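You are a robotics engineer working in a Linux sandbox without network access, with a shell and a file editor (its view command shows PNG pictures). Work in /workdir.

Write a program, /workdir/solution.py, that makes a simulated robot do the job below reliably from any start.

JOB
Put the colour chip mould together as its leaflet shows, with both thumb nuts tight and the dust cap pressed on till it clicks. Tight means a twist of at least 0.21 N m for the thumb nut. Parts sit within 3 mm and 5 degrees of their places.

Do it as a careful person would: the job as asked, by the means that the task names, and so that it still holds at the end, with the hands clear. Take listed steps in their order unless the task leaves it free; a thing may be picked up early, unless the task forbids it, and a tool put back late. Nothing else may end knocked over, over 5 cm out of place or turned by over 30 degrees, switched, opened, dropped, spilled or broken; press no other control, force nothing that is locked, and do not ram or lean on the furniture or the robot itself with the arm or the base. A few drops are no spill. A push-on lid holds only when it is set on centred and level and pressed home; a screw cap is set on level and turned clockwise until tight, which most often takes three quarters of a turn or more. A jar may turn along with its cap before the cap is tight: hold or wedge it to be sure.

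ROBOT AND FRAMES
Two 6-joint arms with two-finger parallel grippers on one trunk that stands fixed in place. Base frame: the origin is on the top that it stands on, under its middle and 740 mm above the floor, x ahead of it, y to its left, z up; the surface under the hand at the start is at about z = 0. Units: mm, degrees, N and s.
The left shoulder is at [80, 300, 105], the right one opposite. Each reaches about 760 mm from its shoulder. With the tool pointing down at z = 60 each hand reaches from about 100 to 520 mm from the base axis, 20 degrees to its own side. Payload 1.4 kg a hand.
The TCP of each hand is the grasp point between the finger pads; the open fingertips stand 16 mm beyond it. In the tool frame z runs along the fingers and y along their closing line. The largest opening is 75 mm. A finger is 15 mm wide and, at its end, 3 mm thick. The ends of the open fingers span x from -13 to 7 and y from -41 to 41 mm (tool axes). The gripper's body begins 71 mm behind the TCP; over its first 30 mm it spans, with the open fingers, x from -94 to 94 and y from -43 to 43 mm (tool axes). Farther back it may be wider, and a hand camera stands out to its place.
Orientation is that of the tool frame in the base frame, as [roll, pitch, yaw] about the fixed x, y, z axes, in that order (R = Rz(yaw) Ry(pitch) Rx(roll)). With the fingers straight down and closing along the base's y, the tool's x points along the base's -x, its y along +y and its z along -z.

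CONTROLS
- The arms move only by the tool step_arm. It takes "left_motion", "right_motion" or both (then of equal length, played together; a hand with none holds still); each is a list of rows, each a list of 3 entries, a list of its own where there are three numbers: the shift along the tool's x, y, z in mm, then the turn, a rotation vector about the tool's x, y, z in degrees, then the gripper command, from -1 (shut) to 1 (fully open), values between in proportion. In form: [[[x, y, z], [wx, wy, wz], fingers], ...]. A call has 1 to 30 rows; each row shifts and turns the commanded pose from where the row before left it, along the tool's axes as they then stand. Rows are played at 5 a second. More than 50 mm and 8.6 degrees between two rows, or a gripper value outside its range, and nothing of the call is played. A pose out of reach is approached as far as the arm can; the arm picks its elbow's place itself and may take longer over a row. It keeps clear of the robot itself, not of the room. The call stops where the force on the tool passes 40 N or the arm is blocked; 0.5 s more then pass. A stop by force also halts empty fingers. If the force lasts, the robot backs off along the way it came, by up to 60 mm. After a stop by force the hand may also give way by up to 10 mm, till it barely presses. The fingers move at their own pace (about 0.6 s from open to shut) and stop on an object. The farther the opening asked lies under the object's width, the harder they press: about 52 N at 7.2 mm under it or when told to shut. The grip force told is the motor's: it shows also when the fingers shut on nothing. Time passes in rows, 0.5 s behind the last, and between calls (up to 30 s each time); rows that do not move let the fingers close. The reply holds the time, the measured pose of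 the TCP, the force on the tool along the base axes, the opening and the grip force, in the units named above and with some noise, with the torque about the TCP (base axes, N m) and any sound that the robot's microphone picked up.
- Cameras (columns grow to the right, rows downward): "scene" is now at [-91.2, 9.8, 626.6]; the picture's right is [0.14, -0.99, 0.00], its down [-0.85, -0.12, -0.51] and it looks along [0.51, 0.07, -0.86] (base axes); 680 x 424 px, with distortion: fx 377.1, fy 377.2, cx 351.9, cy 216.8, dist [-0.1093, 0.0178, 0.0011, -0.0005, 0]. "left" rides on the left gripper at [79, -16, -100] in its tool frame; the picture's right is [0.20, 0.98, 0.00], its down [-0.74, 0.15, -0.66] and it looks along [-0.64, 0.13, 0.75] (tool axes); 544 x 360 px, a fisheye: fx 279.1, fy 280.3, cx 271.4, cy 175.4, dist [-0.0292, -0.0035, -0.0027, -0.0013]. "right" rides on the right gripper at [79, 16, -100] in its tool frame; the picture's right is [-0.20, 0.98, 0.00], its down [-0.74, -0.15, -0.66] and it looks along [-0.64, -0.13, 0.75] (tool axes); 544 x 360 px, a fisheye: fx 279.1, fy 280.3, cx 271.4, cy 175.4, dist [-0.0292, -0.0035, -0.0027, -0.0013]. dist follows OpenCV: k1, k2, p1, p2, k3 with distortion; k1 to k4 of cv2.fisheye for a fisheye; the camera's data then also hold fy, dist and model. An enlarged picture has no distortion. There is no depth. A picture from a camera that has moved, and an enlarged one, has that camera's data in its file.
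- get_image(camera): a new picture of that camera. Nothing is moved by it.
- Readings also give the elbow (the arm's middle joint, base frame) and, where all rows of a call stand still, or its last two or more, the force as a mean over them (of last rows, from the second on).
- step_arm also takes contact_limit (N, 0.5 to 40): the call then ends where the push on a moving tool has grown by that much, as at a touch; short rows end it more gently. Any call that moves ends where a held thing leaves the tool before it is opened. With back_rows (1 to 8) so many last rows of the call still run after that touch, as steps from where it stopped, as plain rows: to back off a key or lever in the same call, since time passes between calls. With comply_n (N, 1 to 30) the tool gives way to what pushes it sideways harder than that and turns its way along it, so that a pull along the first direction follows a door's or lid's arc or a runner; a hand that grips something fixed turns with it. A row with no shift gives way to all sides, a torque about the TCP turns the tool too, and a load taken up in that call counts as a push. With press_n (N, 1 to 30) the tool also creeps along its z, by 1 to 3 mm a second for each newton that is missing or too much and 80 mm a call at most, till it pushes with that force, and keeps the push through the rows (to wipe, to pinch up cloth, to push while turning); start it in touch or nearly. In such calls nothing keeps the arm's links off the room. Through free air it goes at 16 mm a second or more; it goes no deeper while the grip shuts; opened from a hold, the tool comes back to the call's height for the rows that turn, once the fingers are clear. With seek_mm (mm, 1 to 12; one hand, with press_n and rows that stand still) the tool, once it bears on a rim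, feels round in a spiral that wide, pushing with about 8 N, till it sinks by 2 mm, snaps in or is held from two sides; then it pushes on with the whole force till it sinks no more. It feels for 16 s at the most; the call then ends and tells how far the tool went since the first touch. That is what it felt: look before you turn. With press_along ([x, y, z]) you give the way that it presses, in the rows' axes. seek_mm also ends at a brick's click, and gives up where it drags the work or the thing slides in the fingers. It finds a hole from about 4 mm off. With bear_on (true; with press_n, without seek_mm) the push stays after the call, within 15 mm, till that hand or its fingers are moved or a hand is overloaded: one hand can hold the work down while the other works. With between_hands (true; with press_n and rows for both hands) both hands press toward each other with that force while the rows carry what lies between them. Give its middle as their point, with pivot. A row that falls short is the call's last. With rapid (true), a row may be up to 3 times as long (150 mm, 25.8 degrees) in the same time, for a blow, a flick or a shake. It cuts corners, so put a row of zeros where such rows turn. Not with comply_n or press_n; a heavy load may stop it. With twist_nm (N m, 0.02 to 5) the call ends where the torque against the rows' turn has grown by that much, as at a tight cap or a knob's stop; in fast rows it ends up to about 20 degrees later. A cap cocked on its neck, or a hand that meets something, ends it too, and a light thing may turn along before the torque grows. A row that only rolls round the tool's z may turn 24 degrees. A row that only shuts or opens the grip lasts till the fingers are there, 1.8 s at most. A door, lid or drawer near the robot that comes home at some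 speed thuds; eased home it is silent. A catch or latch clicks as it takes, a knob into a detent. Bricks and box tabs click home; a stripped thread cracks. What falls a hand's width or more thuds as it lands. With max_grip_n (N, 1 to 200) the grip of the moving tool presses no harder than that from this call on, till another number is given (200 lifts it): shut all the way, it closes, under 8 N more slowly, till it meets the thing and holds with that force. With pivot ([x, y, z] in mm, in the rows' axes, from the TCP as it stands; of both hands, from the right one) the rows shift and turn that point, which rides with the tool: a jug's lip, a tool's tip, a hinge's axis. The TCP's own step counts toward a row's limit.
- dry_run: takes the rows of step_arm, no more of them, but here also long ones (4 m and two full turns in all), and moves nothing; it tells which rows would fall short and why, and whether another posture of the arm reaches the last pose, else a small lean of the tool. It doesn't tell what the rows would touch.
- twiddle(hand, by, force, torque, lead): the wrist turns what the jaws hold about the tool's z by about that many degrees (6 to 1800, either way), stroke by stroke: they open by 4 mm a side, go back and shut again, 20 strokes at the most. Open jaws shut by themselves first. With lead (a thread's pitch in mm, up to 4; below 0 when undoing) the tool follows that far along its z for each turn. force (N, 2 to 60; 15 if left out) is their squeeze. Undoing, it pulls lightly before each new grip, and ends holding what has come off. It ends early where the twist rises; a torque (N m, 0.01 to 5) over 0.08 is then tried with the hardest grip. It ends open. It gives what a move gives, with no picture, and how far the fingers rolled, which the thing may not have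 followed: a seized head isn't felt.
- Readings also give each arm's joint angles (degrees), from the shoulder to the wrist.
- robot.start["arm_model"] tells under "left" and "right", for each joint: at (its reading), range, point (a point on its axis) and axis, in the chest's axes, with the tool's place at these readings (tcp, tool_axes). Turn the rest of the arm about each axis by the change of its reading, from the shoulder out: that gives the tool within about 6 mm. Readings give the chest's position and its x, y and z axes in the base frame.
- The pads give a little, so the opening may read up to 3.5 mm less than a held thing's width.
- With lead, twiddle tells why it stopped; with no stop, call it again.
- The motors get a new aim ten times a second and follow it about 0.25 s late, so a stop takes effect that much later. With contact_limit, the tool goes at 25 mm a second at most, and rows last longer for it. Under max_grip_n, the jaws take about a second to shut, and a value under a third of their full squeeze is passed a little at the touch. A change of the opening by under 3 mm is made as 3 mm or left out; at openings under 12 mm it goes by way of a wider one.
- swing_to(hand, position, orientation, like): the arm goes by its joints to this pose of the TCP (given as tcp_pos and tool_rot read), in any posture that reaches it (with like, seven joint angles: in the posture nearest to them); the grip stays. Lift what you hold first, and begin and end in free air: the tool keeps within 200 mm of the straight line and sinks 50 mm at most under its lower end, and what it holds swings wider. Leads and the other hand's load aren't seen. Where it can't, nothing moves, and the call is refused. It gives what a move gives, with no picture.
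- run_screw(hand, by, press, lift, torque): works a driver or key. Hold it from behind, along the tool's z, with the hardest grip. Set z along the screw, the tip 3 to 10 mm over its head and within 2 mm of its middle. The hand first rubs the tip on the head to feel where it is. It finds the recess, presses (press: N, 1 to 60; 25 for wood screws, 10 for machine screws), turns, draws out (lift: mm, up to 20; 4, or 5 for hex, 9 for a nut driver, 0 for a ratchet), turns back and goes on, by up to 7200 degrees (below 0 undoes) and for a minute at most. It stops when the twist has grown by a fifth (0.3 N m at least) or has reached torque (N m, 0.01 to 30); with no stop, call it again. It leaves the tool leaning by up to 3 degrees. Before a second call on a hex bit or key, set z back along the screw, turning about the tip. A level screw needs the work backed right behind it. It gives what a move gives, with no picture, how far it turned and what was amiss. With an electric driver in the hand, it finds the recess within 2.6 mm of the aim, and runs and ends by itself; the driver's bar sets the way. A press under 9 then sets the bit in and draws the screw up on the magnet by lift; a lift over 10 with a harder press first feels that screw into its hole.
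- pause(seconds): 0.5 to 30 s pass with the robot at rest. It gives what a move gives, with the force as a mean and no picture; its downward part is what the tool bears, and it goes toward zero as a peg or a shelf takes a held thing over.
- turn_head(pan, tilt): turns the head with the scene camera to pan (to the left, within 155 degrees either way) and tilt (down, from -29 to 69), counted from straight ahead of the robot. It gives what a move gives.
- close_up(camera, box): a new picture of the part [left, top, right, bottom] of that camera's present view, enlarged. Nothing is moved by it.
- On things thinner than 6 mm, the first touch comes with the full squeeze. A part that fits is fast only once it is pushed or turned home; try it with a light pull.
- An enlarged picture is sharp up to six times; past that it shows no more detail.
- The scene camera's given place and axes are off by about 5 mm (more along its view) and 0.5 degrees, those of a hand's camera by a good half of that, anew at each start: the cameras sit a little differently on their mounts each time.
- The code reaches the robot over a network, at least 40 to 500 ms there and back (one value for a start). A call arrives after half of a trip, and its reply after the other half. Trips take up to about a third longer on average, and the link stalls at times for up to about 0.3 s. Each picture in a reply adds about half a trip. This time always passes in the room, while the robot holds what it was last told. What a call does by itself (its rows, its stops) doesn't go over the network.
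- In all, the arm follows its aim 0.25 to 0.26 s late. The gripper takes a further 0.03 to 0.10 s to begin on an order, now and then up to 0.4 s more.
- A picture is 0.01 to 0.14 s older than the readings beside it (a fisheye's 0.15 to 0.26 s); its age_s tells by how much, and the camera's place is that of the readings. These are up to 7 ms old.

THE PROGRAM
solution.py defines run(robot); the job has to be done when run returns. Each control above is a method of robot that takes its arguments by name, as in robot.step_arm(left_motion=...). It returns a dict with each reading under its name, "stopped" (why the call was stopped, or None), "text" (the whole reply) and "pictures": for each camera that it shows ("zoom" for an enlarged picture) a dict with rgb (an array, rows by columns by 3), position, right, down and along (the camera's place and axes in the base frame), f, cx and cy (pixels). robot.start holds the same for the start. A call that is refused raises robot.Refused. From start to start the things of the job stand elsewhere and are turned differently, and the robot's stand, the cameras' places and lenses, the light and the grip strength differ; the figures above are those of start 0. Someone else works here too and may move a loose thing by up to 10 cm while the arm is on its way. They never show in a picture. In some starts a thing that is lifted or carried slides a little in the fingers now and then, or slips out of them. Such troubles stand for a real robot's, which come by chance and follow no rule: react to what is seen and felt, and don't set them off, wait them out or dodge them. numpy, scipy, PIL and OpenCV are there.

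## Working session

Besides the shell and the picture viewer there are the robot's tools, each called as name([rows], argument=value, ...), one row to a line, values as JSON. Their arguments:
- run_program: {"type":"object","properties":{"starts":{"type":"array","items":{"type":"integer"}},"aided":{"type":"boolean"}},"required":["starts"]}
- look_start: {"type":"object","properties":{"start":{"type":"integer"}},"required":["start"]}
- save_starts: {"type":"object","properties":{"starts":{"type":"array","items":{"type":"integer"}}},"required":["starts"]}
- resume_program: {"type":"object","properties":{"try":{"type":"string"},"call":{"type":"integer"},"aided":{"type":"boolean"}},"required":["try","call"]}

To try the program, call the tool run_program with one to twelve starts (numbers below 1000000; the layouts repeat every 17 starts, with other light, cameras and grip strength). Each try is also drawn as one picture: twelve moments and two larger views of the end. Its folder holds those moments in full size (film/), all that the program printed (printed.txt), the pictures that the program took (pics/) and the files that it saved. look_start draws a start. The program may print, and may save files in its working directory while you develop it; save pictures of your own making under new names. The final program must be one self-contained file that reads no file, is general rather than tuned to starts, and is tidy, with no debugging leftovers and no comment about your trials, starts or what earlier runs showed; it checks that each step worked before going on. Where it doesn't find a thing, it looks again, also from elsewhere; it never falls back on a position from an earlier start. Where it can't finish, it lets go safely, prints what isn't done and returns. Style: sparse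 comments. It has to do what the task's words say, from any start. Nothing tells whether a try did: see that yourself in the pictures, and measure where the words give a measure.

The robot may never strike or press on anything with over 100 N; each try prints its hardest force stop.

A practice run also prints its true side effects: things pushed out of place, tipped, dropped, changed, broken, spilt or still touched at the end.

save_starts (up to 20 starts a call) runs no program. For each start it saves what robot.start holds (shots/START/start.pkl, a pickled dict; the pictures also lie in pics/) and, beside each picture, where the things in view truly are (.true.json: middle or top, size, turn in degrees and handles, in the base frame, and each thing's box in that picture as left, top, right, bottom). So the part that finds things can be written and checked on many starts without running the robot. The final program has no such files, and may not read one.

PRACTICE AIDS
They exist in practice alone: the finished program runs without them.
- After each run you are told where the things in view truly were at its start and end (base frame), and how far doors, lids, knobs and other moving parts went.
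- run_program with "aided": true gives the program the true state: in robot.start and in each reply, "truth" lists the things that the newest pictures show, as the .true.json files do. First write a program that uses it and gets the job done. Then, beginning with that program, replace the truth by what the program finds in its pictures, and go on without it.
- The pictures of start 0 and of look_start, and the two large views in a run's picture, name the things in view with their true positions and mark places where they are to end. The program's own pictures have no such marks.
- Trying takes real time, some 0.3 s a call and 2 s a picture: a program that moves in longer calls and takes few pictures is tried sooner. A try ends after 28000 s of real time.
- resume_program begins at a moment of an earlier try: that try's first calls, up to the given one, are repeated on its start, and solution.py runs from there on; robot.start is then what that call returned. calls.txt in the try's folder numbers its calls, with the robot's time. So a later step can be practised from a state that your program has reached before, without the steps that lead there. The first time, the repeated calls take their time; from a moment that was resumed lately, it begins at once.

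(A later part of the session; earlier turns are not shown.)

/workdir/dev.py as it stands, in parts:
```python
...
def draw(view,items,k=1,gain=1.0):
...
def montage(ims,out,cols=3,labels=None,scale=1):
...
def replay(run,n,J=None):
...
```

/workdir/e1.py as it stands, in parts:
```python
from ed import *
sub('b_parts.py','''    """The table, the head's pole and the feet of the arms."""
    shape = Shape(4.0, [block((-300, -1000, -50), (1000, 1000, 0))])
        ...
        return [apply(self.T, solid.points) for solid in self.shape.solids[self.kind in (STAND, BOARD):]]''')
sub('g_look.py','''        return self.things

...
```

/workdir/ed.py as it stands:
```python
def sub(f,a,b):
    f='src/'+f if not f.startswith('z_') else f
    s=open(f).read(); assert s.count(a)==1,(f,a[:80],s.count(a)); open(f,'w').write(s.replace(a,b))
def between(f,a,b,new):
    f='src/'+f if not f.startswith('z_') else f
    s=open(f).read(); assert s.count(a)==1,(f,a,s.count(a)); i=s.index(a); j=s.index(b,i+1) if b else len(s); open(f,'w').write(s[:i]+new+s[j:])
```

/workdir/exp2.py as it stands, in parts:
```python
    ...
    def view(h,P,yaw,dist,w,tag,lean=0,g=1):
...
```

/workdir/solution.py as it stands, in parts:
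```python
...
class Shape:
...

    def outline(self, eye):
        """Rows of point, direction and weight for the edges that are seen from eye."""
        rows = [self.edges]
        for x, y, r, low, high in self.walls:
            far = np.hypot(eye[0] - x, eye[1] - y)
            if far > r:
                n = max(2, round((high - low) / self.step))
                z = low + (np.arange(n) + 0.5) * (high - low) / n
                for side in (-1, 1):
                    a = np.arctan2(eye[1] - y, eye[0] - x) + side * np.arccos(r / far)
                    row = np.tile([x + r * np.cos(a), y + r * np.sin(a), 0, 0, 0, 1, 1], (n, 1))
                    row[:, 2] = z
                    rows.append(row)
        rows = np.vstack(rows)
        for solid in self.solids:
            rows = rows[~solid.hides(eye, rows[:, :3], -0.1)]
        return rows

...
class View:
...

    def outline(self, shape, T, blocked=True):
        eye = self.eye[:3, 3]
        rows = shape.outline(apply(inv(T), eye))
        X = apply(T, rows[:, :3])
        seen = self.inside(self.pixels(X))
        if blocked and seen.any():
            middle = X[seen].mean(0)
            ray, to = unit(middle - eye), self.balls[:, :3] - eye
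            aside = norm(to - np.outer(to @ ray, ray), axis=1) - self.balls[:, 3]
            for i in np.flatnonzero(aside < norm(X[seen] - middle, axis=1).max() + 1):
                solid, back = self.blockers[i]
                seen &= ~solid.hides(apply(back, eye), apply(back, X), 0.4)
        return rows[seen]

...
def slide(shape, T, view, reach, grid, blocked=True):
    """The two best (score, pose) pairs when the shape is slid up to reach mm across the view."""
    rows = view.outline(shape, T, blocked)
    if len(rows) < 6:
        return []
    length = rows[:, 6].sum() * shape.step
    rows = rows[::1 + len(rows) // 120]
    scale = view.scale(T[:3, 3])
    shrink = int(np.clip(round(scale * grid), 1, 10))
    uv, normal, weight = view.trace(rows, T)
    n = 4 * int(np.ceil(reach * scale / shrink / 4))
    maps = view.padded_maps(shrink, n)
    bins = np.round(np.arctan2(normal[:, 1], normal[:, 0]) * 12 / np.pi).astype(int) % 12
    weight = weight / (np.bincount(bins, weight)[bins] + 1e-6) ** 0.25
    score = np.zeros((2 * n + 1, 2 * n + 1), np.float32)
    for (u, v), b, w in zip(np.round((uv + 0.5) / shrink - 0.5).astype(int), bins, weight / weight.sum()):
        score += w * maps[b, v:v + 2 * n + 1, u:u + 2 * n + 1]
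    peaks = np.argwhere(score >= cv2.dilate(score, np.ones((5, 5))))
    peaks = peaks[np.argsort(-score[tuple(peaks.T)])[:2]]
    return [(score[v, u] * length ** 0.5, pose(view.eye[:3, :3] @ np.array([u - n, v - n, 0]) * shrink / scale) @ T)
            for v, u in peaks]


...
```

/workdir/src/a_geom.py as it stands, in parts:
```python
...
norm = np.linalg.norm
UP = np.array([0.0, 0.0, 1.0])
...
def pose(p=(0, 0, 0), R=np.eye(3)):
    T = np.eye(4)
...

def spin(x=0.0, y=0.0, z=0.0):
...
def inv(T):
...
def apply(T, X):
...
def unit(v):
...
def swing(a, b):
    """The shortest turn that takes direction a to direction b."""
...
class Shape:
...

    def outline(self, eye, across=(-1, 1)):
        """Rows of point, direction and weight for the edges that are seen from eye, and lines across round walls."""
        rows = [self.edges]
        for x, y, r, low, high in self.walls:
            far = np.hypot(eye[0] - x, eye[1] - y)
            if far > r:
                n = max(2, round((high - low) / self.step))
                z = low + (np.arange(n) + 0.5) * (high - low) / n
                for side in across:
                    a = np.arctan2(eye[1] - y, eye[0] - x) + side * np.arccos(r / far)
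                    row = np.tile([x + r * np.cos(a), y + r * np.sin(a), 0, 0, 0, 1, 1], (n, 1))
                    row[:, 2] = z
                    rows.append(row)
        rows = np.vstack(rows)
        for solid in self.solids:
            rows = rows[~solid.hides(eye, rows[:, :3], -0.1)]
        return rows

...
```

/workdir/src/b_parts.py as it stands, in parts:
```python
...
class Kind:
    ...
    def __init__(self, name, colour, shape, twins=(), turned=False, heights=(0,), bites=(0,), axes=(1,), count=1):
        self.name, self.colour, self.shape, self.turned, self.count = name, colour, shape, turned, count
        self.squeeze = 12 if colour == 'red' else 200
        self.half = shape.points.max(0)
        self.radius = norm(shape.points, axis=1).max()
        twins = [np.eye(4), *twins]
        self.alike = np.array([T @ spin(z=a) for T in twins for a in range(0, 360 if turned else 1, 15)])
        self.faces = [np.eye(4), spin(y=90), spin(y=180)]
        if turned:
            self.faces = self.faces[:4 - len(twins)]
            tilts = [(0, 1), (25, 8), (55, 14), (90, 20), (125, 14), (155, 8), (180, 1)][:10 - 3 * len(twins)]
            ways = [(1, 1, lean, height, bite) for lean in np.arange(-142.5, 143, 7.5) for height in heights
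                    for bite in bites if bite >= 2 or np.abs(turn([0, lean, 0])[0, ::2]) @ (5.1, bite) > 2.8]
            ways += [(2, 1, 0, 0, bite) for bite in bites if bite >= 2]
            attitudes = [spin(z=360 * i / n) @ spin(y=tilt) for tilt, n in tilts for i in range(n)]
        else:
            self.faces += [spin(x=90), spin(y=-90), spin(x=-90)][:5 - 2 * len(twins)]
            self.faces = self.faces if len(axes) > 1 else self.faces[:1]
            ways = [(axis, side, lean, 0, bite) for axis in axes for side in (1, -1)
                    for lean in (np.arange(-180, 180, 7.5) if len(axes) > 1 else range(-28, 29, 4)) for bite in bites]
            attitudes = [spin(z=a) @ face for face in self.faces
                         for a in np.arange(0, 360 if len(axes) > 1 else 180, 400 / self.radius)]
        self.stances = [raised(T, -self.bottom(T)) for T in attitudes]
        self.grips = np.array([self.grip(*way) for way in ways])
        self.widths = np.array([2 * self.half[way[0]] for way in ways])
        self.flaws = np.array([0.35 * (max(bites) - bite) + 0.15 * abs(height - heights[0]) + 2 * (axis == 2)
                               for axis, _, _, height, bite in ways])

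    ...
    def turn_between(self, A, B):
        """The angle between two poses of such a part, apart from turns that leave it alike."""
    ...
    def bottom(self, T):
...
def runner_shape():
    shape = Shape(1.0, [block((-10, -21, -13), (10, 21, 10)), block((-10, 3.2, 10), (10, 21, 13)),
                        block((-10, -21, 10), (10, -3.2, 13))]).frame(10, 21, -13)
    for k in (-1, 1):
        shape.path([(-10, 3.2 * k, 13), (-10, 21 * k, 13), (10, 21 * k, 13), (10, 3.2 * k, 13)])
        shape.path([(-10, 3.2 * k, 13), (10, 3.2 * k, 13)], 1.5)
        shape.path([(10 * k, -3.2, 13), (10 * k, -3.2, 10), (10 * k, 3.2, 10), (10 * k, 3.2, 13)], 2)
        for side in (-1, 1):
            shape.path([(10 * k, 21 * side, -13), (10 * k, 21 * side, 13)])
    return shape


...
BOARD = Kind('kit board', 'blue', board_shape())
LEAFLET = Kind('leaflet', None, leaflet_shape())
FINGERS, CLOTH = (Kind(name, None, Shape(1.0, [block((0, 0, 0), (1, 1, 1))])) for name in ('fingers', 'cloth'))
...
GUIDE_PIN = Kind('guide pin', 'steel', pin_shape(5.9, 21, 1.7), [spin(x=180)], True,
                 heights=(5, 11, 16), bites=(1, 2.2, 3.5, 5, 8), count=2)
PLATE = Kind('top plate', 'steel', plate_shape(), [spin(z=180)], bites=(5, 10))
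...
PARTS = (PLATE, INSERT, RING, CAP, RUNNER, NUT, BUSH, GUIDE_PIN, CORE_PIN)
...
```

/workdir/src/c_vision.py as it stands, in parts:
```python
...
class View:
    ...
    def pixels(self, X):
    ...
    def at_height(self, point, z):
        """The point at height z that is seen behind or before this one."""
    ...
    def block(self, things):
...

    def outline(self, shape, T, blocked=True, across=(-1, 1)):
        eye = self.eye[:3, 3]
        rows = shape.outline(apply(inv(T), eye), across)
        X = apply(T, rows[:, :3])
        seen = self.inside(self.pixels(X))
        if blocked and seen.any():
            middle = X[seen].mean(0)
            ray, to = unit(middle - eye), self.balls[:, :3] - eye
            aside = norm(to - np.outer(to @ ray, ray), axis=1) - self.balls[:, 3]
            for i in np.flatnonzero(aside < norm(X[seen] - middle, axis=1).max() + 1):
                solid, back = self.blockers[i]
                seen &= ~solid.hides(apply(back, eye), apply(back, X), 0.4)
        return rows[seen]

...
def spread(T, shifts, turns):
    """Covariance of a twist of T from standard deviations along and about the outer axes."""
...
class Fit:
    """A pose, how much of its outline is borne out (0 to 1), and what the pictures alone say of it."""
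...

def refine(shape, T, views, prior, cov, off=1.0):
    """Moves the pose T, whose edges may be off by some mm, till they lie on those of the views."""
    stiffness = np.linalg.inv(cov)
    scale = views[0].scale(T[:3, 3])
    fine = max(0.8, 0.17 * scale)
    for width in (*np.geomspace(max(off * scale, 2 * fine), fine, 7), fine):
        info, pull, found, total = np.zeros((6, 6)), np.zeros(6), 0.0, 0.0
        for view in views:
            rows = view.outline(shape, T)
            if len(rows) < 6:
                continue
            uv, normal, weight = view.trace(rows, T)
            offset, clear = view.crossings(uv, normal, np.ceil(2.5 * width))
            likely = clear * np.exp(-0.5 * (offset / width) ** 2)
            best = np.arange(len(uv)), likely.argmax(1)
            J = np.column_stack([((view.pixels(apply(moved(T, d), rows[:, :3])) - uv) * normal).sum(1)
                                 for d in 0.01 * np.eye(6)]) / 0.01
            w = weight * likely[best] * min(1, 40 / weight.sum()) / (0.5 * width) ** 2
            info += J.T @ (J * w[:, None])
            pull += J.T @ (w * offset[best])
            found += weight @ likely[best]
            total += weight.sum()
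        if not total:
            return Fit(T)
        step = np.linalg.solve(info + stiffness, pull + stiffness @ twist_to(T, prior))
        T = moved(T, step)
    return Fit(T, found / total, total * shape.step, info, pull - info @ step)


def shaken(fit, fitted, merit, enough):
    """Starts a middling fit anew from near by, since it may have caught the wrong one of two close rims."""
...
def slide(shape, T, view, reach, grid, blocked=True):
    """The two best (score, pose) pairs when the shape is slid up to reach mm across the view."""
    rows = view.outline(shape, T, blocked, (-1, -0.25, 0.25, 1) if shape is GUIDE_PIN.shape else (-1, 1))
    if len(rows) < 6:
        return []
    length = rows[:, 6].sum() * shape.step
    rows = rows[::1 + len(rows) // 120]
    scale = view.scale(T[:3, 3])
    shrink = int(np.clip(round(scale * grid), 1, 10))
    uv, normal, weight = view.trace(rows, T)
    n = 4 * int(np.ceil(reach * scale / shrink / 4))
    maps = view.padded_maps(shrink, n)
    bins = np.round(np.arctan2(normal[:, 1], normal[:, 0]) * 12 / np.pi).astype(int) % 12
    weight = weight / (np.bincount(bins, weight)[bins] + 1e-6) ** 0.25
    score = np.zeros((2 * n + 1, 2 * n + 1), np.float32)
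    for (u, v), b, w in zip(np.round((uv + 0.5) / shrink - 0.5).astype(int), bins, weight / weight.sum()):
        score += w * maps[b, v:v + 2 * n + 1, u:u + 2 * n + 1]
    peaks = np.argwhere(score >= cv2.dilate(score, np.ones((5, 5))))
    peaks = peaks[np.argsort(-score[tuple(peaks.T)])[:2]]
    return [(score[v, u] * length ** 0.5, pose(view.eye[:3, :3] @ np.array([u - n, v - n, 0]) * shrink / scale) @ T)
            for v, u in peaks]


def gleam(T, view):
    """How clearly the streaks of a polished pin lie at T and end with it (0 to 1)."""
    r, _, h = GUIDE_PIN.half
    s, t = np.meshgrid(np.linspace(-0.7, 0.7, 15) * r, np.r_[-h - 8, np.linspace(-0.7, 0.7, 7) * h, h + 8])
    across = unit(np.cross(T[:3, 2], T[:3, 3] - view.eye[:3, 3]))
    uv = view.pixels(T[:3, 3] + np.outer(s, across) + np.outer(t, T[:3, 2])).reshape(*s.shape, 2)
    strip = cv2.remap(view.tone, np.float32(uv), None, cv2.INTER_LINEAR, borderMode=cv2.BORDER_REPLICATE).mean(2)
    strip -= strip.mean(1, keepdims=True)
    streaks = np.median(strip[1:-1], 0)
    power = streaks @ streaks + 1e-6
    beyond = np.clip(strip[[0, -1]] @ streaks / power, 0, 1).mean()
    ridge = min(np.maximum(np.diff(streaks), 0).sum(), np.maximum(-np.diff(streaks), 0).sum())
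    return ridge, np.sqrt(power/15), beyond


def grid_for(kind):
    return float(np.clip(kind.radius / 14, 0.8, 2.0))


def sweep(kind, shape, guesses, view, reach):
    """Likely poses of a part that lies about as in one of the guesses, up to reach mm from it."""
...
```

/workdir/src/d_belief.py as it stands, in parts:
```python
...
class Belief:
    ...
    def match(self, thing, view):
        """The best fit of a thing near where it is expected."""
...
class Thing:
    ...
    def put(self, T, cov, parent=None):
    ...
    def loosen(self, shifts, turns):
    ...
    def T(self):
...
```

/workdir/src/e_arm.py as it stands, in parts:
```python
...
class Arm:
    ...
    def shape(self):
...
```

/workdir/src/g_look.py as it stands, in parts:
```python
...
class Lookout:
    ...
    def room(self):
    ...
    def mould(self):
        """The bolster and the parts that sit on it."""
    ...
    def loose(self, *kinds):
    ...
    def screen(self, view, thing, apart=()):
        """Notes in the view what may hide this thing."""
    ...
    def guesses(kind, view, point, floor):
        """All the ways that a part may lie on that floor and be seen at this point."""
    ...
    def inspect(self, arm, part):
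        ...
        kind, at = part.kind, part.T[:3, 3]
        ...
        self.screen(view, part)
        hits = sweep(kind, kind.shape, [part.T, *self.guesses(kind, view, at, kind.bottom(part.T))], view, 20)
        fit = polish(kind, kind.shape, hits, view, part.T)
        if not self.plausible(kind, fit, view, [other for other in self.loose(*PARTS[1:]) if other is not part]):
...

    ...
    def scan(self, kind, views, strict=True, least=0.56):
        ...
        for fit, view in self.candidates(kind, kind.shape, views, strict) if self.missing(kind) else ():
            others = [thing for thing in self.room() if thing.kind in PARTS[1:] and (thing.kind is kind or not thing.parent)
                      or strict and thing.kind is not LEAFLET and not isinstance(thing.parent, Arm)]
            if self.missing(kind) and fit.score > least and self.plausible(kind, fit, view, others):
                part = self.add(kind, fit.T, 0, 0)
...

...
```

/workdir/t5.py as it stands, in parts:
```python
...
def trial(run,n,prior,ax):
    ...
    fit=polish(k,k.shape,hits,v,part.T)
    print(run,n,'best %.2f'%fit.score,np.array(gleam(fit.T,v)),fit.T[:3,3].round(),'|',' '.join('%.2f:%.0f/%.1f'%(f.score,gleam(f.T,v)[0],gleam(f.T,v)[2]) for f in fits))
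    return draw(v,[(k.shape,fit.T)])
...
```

View /workdir/v/a.png

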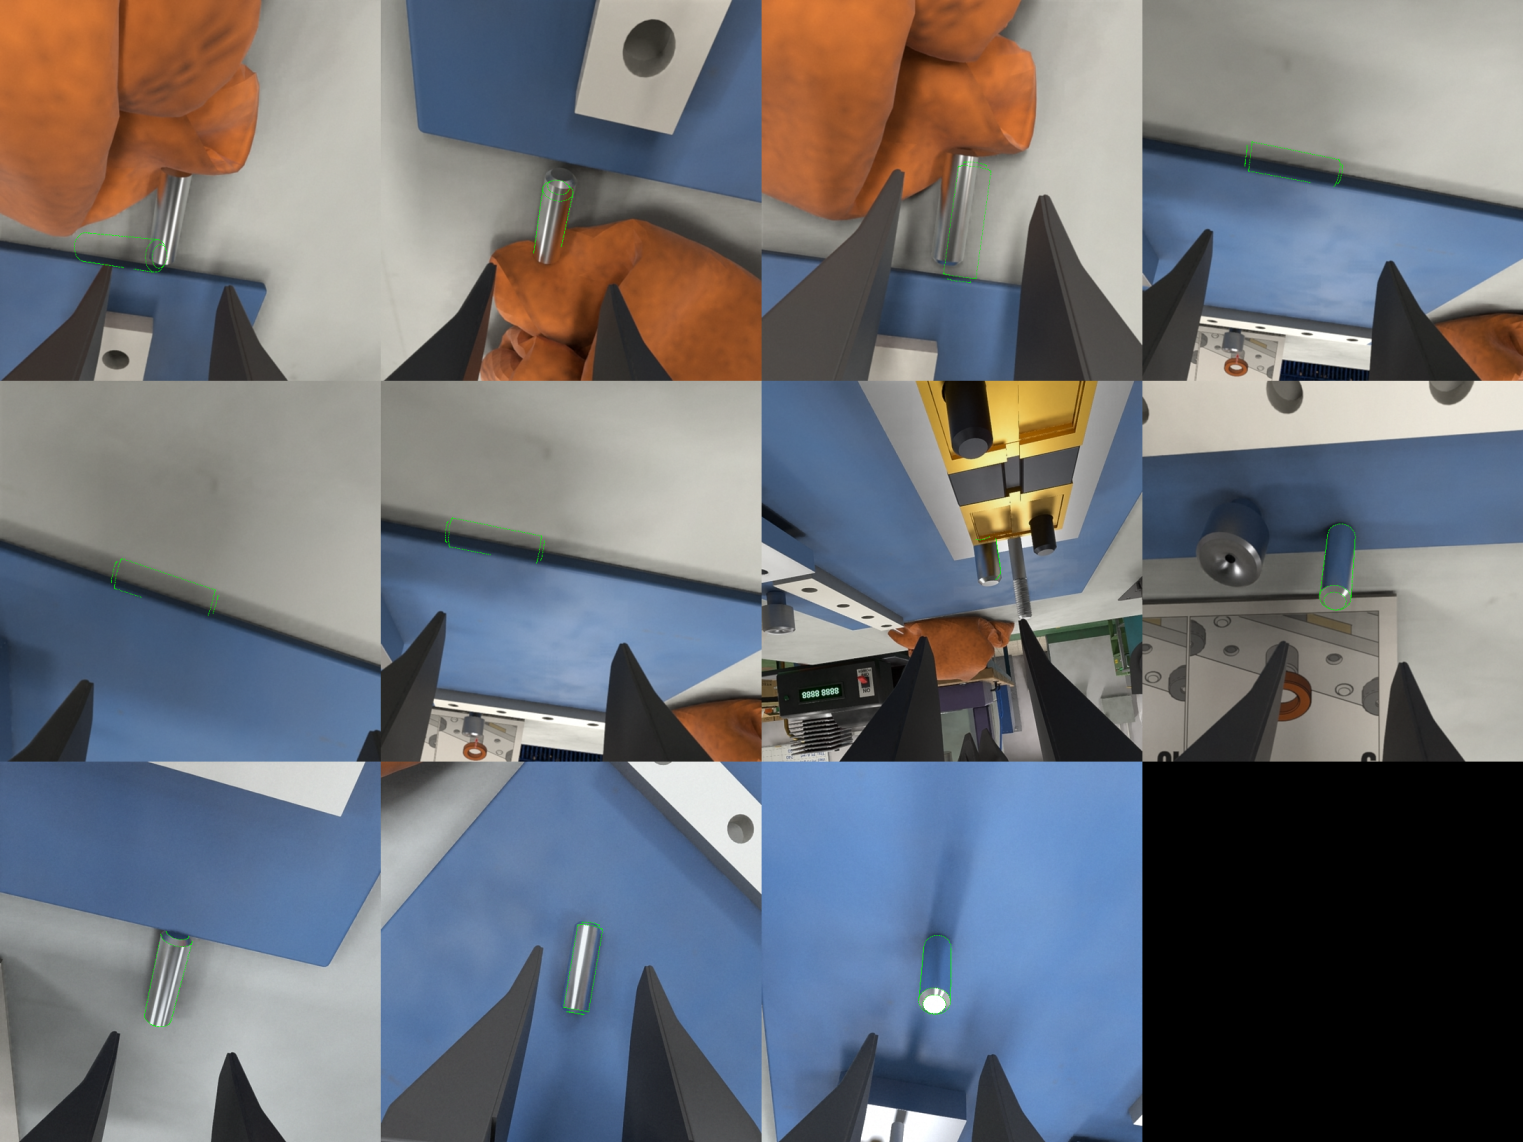

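```bash
cd /workdir; python3 - <<'E'
from ed import *
sub('a_geom.py','''    def outline(self, eye, across=(-1, 1)):
        """Rows of point, direction and weight for the edges that are seen from eye, and lines across round walls."""
''','''    def outline(self, eye):
        """Rows of point, direction and weight for the edges that are seen from eye."""
''')
sub('a_geom.py','for side in across:\n                    a = np.arctan2','for side in (-1, 1):\n                    a = np.arctan2')
sub('c_vision.py','''    def outline(self, shape, T, blocked=True, across=(-1, 1)):
        eye = self.eye[:3, 3]
        rows = shape.outline(apply(inv(T), eye), across)''','''    def outline(self, shape, T, blocked=True):
        eye = self.eye[:3, 3]
        rows = shape.outline(apply(inv(T), eye))''')
sub('c_vision.py','''    rows = view.outline(shape, T, blocked, (-1, -0.25, 0.25, 1) if shape is GUIDE_PIN.shape else (-1, 1))
''','''    rows = view.outline(shape, T, blocked)
''')
between('c_vision.py','def gleam(T, view):','def grid_for(kind):','')
sub('c_vision.py','''def refine(shape, T, views, prior, cov, off=1.0):''','''def gleam(shape, T, view):
    """A bonus or penalty: a lying guide pin has faint sides, but bright streaks along it that end with it."""
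    if shape is not GUIDE_PIN.shape or abs(T[2, 2]) > 0.3:
        return 0.0
    r, _, h = GUIDE_PIN.half
    s, t = np.meshgrid(np.linspace(-0.6, 0.6, 15) * r, np.r_[-h - 7, np.linspace(-0.8, 0.8, 7) * h, h + 7])
    across = unit(np.cross(T[:3, 2], T[:3, 3] - view.eye[:3, 3]))
    uv = view.pixels(T[:3, 3] + np.outer(s, across) + np.outer(t, T[:3, 2])).reshape(*s.shape, 2)
    strip = cv2.remap(view.tone, np.float32(uv), None, cv2.INTER_LINEAR, borderMode=cv2.BORDER_REPLICATE).mean(2)
    strip -= strip.mean(1, keepdims=True)
    streaks = np.median(strip[1:-1], 0)
    beyond = np.clip(strip[[0, -1]] @ streaks / (streaks @ streaks + 1e-6), 0, 1).mean()
    ridge = np.abs(np.diff(streaks)).sum() - abs(streaks[0] - streaks[-1])
    return 0.4 * (ridge / (ridge + 80) * (1 - beyond) - 0.4)


def refine(shape, T, views, prior, cov, off=1.0):''')
sub('c_vision.py','return Fit(T, found / total, total','return Fit(T, found / total + gleam(shape, T, views[0]), total')
sub('c_vision.py','''    peaks = peaks[np.argsort(-score[tuple(peaks.T)])[:2]]
    return [(score[v, u] * length ** 0.5, pose(view.eye[:3, :3] @ np.array([u - n, v - n, 0]) * shrink / scale) @ T)
            for v, u in peaks]
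''','''    hits = [(score[v, u], pose(view.eye[:3, :3] @ np.array([u - n, v - n, 0]) * shrink / scale) @ T)
            for v, u in peaks[np.argsort(-score[tuple(peaks.T)])[:12]]]
    return sorted((((score + gleam(shape, T, view)) * length ** 0.5, T) for score, T in hits), key=lambda hit: -hit[0])[:2]
''')
sub('b_parts.py','''            attitudes = [spin(z=360 * i / n) @ spin(y=tilt) for tilt, n in tilts for i in range(n)]''',
'''            attitudes = [spin(z=(180 if tilt == 90 and len(twins) > 1 else 360) * i / n) @ spin(y=tilt)
                         for tilt, n in tilts for i in range(n)]''')
E
sed -i "s/np.array(gleam(fit.T,v))/'%.2f'%gleam(k.shape,fit.T,v)/; s/'%.2f:%.0f\/%.1f'%(f.score,gleam(f.T,v)\[0\],gleam(f.T,v)\[2\])/'%.2f:%.2f'%(f.score,gleam(k.shape,f.T,v))/" t5.py; python3 t5.py
```

```text
025_start35 118 best 0.68 0.13 [421. 312.  11.] | 0.28:0.00 0.62:0.15 0.62:0.15 0.50:0.06 0.36:0.04 0.50:0.06 0.36:0.00 0.31:0.00
025_start35 120 best 0.67 0.12 [416. 313.   9.] | 0.41:0.00 0.26:0.00 0.26:0.00 0.46:0.07 0.67:0.12 0.28:0.00 0.43:0.00 0.32:0.00
025_start35 128 best 0.41 0.00 [401. 323.   0.] | 0.22:0.00 0.28:0.00 0.35:0.02 0.24:0.00 0.35:0.02 0.32:0.00 0.22:0.00 0.13:0.00
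025_start35 122 best 0.30 0.00 [178. 133.  20.] | 0.30:0.00 0.11:0.00 0.21:0.00 0.22:0.00 0.21:0.00 0.22:0.00 0.20:0.00 0.29:0.00
025_start35 124 best 0.59 0.00 [175. 154. -12.] | 0.17:0.00 0.48:0.00 0.43:0.00 0.46:0.00 0.48:0.00 0.11:0.00 0.21:0.00 0.11:0.00
025_start35 133 best 0.25 0.00 [182. 124.  16.] | 0.26:0.00 0.26:0.00 0.25:0.00 0.23:0.00 0.25:0.00 0.21:0.00 0.29:0.00 0.23:0.00
025_start35 131 best 0.56 0.00 [254. -13.  66.] | 0.41:0.00 0.25:-0.08 0.30:0.04 0.44:0.00 0.52:0.08 0.34:0.07 0.56:0.00 0.46:0.00
025_start35 108 best 0.74 0.00 [458. 147.  29.] | 0.73:0.00 0.39:0.00 0.33:0.00 0.39:0.00 0.73:0.00 0.73:0.00 0.28:0.00 0.48:0.00
025_start41 120 best 0.90 0.13 [498. 172. -11.] | 0.39:0.00 0.73:0.11 0.73:0.11 0.43:0.00 0.17:0.00 0.47:0.00 0.35:-0.05 0.22:0.00
025_start41 125 best 0.64 0.00 [305. 153.  18.] | 0.46:0.00 0.51:0.03 0.45:0.00 0.60:0.00 0.41:0.00 0.35:0.05 0.47:0.08 0.37:0.00
025_start41 130 best 0.91 0.00 [245. 100.  32.] | 0.91:0.00 0.91:0.00 0.91:0.00 0.51:0.00 0.40:0.00 0.38:0.00 0.29:0.00 0.36:0.00
```

View /workdir/v/a.png

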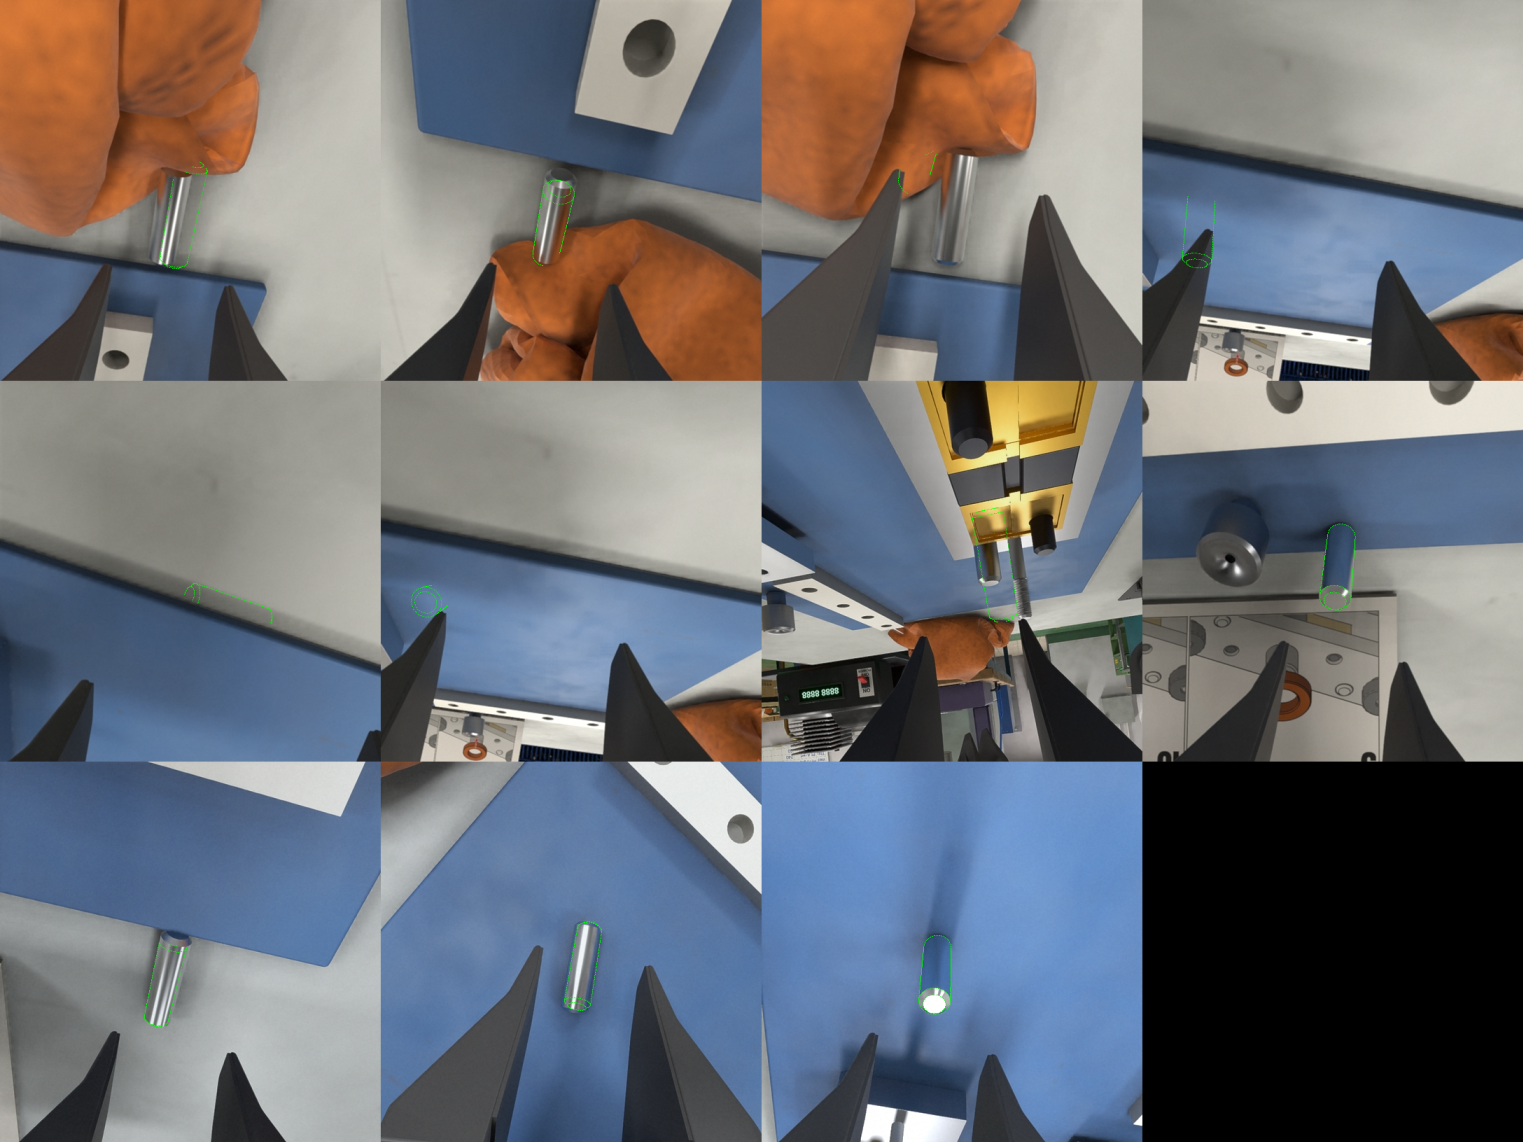

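```bash
cd /workdir; python3 - <<'E'
from ed import *
between('c_vision.py','def sweep(kind','# ------------' if 0 else None,'''def sweep(kind, shape, guesses, view, reach, count=7):
    """Likely poses of a part that lies about as in one of the guesses, up to reach mm from it."""
    hits = [(score, pose(view.at_height(T[:3, 3], guess[2, 3]), T[:3, :3])) for guess in guesses
            for score, T in slide(shape, guess, view, reach, grid_for(kind), False)]
    hits.sort(key=lambda hit: -hit[0])
    return [T for _, T in hits if T[2, 2] > 0.99][:1] + [T for _, T in hits[:count]]


def polish(kind, shape, hits, view, favourite=None, fully=True):
    """The best fit that the hits lead to; in doubt an upright one, or one that lies like the favourite."""
    def fitted(T, off, height):
        prior = pose(view.at_height(T[:3, 3], height), T[:3, :3])
        cov = spread(prior, (4, 4, 2.5), 10)
        cov[5, 5] *= 0.01 if kind.turned else 1
        fit = refine(shape, prior, [view], prior, cov, off)
        fit.height = height
        return fit

    def merit(fit):
        alike = favourite is not None and kind.turn_between(fit.T, favourite) < 25
        return fit.evidence + 0.1 * kind.radius * ((fit.T[2, 2] > 0.8) + 2 * alike)

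    best = max((fitted(T, 1.2 * grid_for(kind), T[2, 3]) for T in hits), key=merit, default=Fit(np.eye(4)))
    if fully and hits and len(kind.faces) > 1:
        best = shaken(best, lambda T, off: fitted(T, off, best.height), merit, 0.78)
        best = max([best, *(fitted(best.T @ spin(*flip), 0.5, best.height) for flip in 180 * np.eye(3))], key=merit)
    return best
''')
E
cat > t5.py <<'E'
from dev import *
import time
def trial(run,n,prior,ax):
    J,v=replay(run,n)
    part=min(J.loose(GUIDE_PIN),key=lambda p:norm(p.T[:3,3]-prior)); T=pose(prior,swing(UP,unit(np.array(ax,float)+1e-6)));part.put(T,spread(T,(5,5,2),(3,3,6)))
    J.screen(v,part);k=GUIDE_PIN;t=time.time()
    loc=J.belief.match(part,v);t1=time.time()-t
    hits=sweep(k,k.shape,[part.T,*J.guesses(k,v,T[:3,3],k.bottom(T))],v,20,20)
    fit=polish(k,k.shape,hits,v,part.T)
    print(run,n,'local %.2f'%loc.score,loc.T[:3,3].round(),'best %.2f g%.2f'%(fit.score,gleam(k.shape,fit.T,v)),fit.T[:3,3].round(),fit.T[:3,2],'%.1fs %.1fs'%(t1,time.time()-t))
    v.block([]);im=draw(v,[(k.shape,loc.T,(255,0,255)),(k.shape,fit.T)]);u,w=v.pixels(np.array(prior,float))[0].astype(int)
    return np.pad(im,((160,160),(160,160),(0,0)))[w:w+320,u:u+320]
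ims=[]
for n in (118,120,128): ims.append(trial('025_start35',n,(418,311,6),(0,1,0)))
for n in (122,124,133): ims.append(trial('025_start35',n,(163,152,6),(0,1,0)))
ims.append(trial('025_start35',108,(460,151,28),(0,0,1)))
ims.append(trial('025_start41',120,(488,172,6),(1,0,0)))
ims.append(trial('025_start41',125,(303,152,14),(-8.7,-5,0)))
ims.append(trial('025_start41',130,(244,100,29),(0,0,1)))
montage(ims,'v/a.png',5)
E
python3 t5.py
```

```text
025_start35 118 local 0.72 [414. 305.   1.] best 0.67 g0.13 [421. 311.   9.] [-0.02  1.   -0.02] 0.2s 1.4s
025_start35 120 local 0.69 [416. 313.   9.] best 0.68 g0.12 [416. 314.   8.] [-0.02  1.   -0.07] 0.8s 2.2s
025_start35 128 local 0.66 [417. 309.  10.] best 0.52 g-0.07 [412. 303.   6.] [ 0.01  0.99 -0.14] 0.9s 2.3s
025_start35 122 local 0.34 [163. 158.  -4.] best 0.30 g0.00 [178. 133.  20.] [-0.02  0.03  1.  ] 0.2s 1.1s
025_start35 124 local 0.46 [165. 152.   6.] best 0.47 g0.00 [165. 124.   6.] [-0.2  -0.91  0.35] 0.8s 2.2s
025_start35 133 local 0.42 [164. 162.  -3.] best 0.25 g0.00 [182. 124.  16.] [ 0.8   0.01 -0.6 ] 0.7s 1.5s
025_start35 108 local 0.74 [458. 147.  29.] best 0.74 g0.00 [458. 147.  29.] [0. 0. 1.] 0.2s 1.7s
025_start41 120 local 1.01 [484. 172.   8.] best 0.70 g0.13 [483. 170.  11.] [ 0.99  0.02 -0.16] 0.3s 1.6s
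025_start41 125 local 0.89 [304. 152.  17.] best 0.89 g0.10 [303. 152.  17.] [ 0.87  0.49 -0.06] 0.2s 1.0s
025_start41 130 local 0.87 [244. 101.  32.] best 0.91 g0.00 [245. 100.  32.] [0.   0.01 1.  ] 0.2s 1.1s
```

View /workdir/v/a.png

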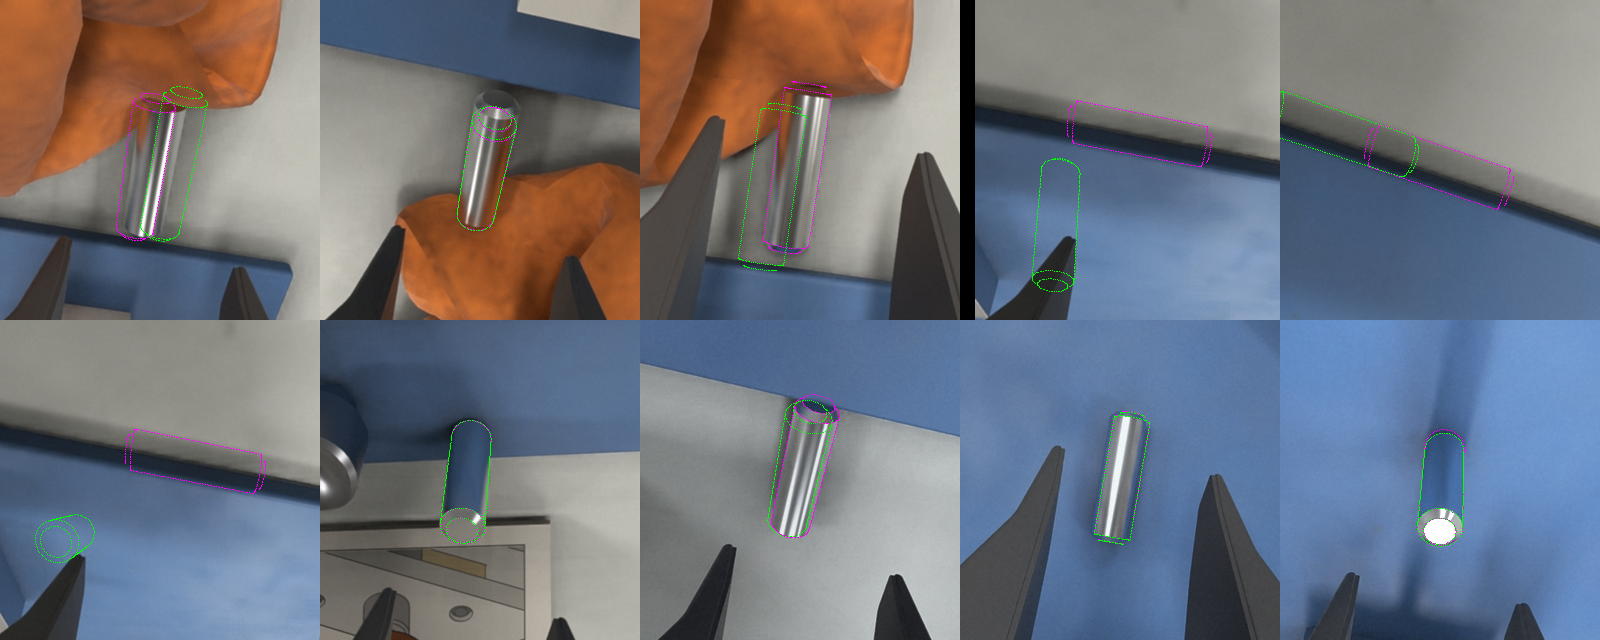

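```bash
cd /workdir; python3 - <<'E'
from ed import *
between('c_vision.py','def polish(kind',None,'''def polish(kind, shape, hits, view, favourite=None, fully=True):
    """The best fit that the hits lead to; in doubt an upright one, or one that lies like the favourite fit."""
    def fitted(T, off, height):
        prior = pose(view.at_height(T[:3, 3], height), T[:3, :3])
        cov = spread(prior, (4, 4, 3), 10)
        cov[5, 5] *= 0.01 if kind.turned else 1
        return refine(shape, prior, [view], prior, cov, off)

    def merit(fit):
        alike = favourite is not None and kind.turn_between(fit.T, favourite.T) < 25
        return fit.evidence + 0.1 * kind.radius * ((fit.T[2, 2] > 0.8) + 2 * alike)

    fits = [fitted(T, 1.2 * grid_for(kind), T[2, 3]) for T in hits] + [favourite] * bool(favourite)
    best = max(fits, key=merit, default=Fit(np.eye(4)))
    if fully and fits and len(kind.faces) > 1:
        height = best.T[2, 3]
        best = shaken(best, lambda T, off: fitted(T, off, height), merit, 0.78)
        best = max([best, *(fitted(best.T @ spin(*flip), 0.5, best.T[2, 3]) for flip in 180 * np.eye(3))], key=merit)
    return best
''')
sub('g_look.py','''view, 20)
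        fit = polish(kind, kind.shape, hits, view, part.T)''','''view, 20, 15)
        part.loosen((3, 3, 1), 2)
        fit = polish(kind, kind.shape, hits, view, self.belief.match(part, view))''')
sub('g_look.py','''            others = [thing for thing in self.room() if thing.kind in PARTS[1:] and (thing.kind is kind or not thing.parent)
                      or strict and thing.kind is not LEAFLET and not isinstance(thing.parent, Arm)]
''','''            others = self.loose(*PARTS[1:]) + [thing for thing in self.mould() if strict or thing.kind is kind]
            others += self.loose(BOARD, PLATE, CLOTH) * strict
''')
E
(V=guide python3 tscan.py 0 1 2 3 5 6 7 > /tmp/a.txt 2>&1 &  V=guide python3 tscan.py 9 10 12 13 14 15 16 > /tmp/b.txt 2>&1; wait); cat /tmp/a.txt /tmp/b.txt | cut -c1-200
```

```text
   guide pin ['[427 243  31] 0.93/50', '[467 -13  27] 0.74/26', '[156 255  21] 0.62/15', '[ 216 -394   12] 0.58/11', '[511 163  17] 0.64/8']
0 t65 board0 [ 5. -2.] board [4. 2.] True leaf [ 5. -0.] True | n 19 worst 13
   guide pin ['[468 152  25] 0.85/38', '[179 254  39] 0.72/30', '[402 297  24] 0.70/28', '[36 28 15] 0.62/15', '[443 182  23] 0.64/14']
1 t72 board0 [12. -4.] board [10. -1.] True leaf [12. -3.] True | MISS guide pin [421. 310.   7.] n 19 worst 9
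   guide pin ['[444 386  28] 0.81/41', '[465 293  28] 0.78/37', '[517 -97  16] 0.95/28', '[33 25 10] 0.65/20', '[278 323  22] 0.71/15']
2 t69 board0 [14. -3.] board [10. -4.] True leaf [ 3. -4.] True | tilt sprue bush 179/0 n 18 worst 6
   guide pin ['[450 141  33] 0.74/32', '[ 491 -138   14] 0.67/22', '[453 172  16] 0.72/20', '[ 160 -122   16] 0.62/16', '[229 147  37] 0.62/15']
3 t60 board0 [4. 7.] board [5. 1.] True leaf [8. 0.] True | MISS guide pin [450. 166.  30.] MISS core pin [ 489. -140.   13.] n 19 worst 15
   guide pin ['[458 138  30] 0.81/41', '[457  55  20] 0.90/40', '[164  29  19] 0.67/22', '[ 523 -188   16] 0.83/21', '[165 230  14] 0.63/18']
5 t69 board0 [13. -1.] board [11.  3.] True leaf [13.  2.] True | n 19 worst 3
   guide pin ['[438 117  28] 0.91/47', '[ 457 -254   27] 0.83/36', '[ 506 -355    7] 0.73/25', '[37 35 18] 0.61/13', '[ 163 -140   19] 0.60/13']
6 t66 board0 [10. -4.] board [11. -4.] True leaf [14. -3.] True | MISS thumb nut [ 188. -414.   17.] n 20 worst 4
   guide pin ['[488 172   9] 1.03/58', '[450 -32  28] 0.84/43', '[134   7  22] 0.63/15', '[31 36 19] 0.60/12', '[448 144  25] 0.60/11']
7 t75 board0 [ 8. -2.] board [ 4. -1.] True leaf [  5. -21.] True | n 18 worst 12
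   guide pin ['[453 116  28] 0.85/39', '[457  73  30] 0.72/30', '[ 273 -438   16] 0.71/28', '[ 452 -214   30] 0.70/27', '[ 456 -242   25] 0.70/26']
9 t65 board0 [-7.  6.] board [-0.  2.] True leaf [-5. -3.] True | n 19 worst 5
   guide pin ['[491 264   7] 1.00/54', '[481 299  17] 0.89/46', '[29 26 15] 0.64/17', '[160 324  28] 0.58/10', '[267 244  32] 0.58/10']
10 t63 board0 [-9. -5.] board [ 2. -2.] True leaf [ -4. -15.] True | MISS core pin [189. -67.  23.] n 18 worst 11
   guide pin ['[474 306  20] 0.92/49', '[ 31 -34  10] 0.64/14', '[ 171 -357   12] 0.58/10', '[450  50  28] 0.53/4', '[301 370   9] 0.53/4']
12 t66 board0 [-7. -9.] board [-0. -1.] True leaf [-7. -6.] True | MISS guide pin [425. 288.  29.] tilt cavity insert 0/22 n 18 worst 9
   guide pin ['[450 187  27] 0.85/39', '[447  41  25] 0.84/35', '[ 24 -35  14] 0.66/21', '[132  54  32] 0.63/17', '[ 388 -150   23] 0.63/14']
13 t66 board0 [-6. -6.] board [-2.  0.] True leaf [  1. -11.] True | n 19 worst 3
   guide pin ['[458 285  26] 0.88/42', '[440 124  29] 0.76/29', '[ 526 -147   17] 0.74/21', '[172  61   7] 0.59/11', '[36 29 22] 0.58/10']
14 t60 board0 [23. -1.] board [14. -3.] True leaf [20. 42.] True | MISS core pin [492. 115.   5.] n 18 worst 16
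   guide pin ['[444  93  29] 0.84/44', '[ 283 -439   16] 0.61/15', '[159   5  14] 0.60/14', '[299 300  15] 0.60/12', '[ 159 -252   17] 0.58/10']
15 t70 board0 [0. 1.] board [5. 1.] True leaf [8. 3.] True | MISS guide pin [475.  83.  21.] n 19 worst 14
   guide pin ['[471 191  27] 0.89/44', '[437 153  34] 0.87/42', '[481 -67  35] 0.75/32', '[ 232 -438   12] 0.67/23', '[142  31   0] 0.65/19']
16 t80 board0 [18. 10.] board [14. 13.] True leaf [20. -7.] True | MISS cavity insert [160.  40.  18.] tilt core pin 78/90 n 18 worst 10
```

```bash
cd /workdir; ls runs/025_start35 | grep -v "^o[0-9]" | tr '\n' ' '; ls runs/025_start35/pics | head -50 | tr '\n' ' '; head -c 1500 runs/025_start35/calls.txt; grep -h SURVEY runs/025*/log.txt runs/021*/log.txt
```

```text
calls.txt film film.png log.txt pics printed.txt solution.py state_106.pkl state_148.pkl state_222.pkl state_253.pkl state_343.pkl state_380.pkl state_41.pkl state_54.pkl state_71.pkl thumbs.pkl 000_left.json 000_left.png 000_right.json 000_right.png 000_scene.json 000_scene.png 010_scene.json 010_scene.png 012_scene.json 012_scene.png 014_scene.json 014_scene.png 015_zoom.json 015_zoom.png 016_zoom.json 016_zoom.png 017_zoom.json 017_zoom.png 018_zoom.json 018_zoom.png 019_zoom.json 019_zoom.png 020_zoom.json 020_zoom.png 021_zoom.json 021_zoom.png 023_zoom.json 023_zoom.png 024_zoom.json 024_zoom.png 025_zoom.json 025_zoom.png 026_zoom.json 026_zoom.png 027_zoom.json 027_zoom.png 028_zoom.json 028_zoom.png 029_zoom.json 029_zoom.png 030_zoom.json 030_zoom.png 031_zoom.json 031_zoom.png 032_zoom.json 032_zoom.png 033_zoom.json 033_zoom.png 035_zoom.json 035_zoom.png 1 1.8 s step_arm
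2 5.4 s step_arm
3 7.2 s step_arm
4 9.0 s step_arm
5 13.3 s step_arm
6 15.1 s step_arm
7 16.3 s turn_head
8 16.6 s get_image
9 18.9 s turn_head
10 19.2 s get_image
11 20.7 s turn_head
12 20.9 s get_image
13 21.4 s close_up
14 21.9 s close_up
15 22.3 s close_up
16 22.8 s close_up
17 23.2 s close_up
18 23.7 s close_up
19 40.0 s close_up
20 40.4 s close_up
21 40.9 s close_up
22 41.4 s close_up
23 41.8 s close_up
24 42.2 s close_up
25 42.7 s close_up
26 43.2 s close_up
27 43.6 s close_up
28 44.1 s close_up
29 44.5 s close_up
30 45.0 s close_up
31 45.4 s close_up
32 45.9 s close_up
33 46.4 s close_up
34 46.9 s close_up
35 47.3 s close_up
36 47.8 s close_up
37 48.2 s close_up
38 48.7 s close_up
39 49.1 s close_up
40 49.6 s close_up
41 80.0 s get_image
42 81.6 s step_arm
43 88.5 s step_arm
44 89.4 s step_arm
45 89.7 s close_up
46 92.1 s step_arm
47 95.6 s step_arm
48 95.9 s close_up
49 97.7 s step_arm
50 101.0 s step_arm
51 101.3 s close_up
52 103.3 s step_arm
53 107.4 s step_arm
54 107.7 s close_up
55 109.3 s step_arm
56 111.2 s step_arm
57 118.0 s step_arm
58 119.4 s step_arm
59 121.2 s step_arm
60 128.0 s step_arm
61 129.0 s step_arm
62 129.3 s close_up
63 131.5 s step_arm
64 135.0 s step_arm
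65 135.2 s close_up
66 137.1 s step_arm
67 140.2 s step_arm
68 140.5 s close_up
69 142.4 s step_arm
70 146.4 s step_arm
71 146.7 s close_up
72 149.9 s step_arm
73 156.7 s step_arm
74 157.7 s step_arm
75 159.5 s step_arm
76 165.3 s step_arm
77 166.9 s step_arm
78 167.2 s clos  417 SURVEY missing [] off [ 5.2 -2.5  0. ] FALSE guide pin [423.4 235.   40.3]
  402 SURVEY missing [] off [0.1 0.9 0. ]
  387 SURVEY missing ['cavity insert'] off [0.5 4.5 0. ]
  291 SURVEY missing [] off [-0.2 -0.   0.7]
  402 SURVEY missing [] off [6.6 0.1 0. ]
  330 SURVEY missing ['thumb nut'] off [2.8 1.6 0. ]
  403 SURVEY missing ['dust cap'] off [ 1.2 -0.8  0. ] FALSE guide pin [162.4  62.4   6.1]
  402 SURVEY missing [] off [11.3 -2.9  0.1] FALSE guide pin [460.4  19.5  35.1]
  272 SURVEY missing [] off [ 6.7 -3.9  0.1]
  258 SURVEY missing [] off [2.6 0.6 0.5]
  253 SURVEY missing [] off [10.4 -2.7  0. ] FALSE thumb nut [300.  202.4  16.1]
  234 SURVEY missing [] off [10.1 -1.6  0. ]
```

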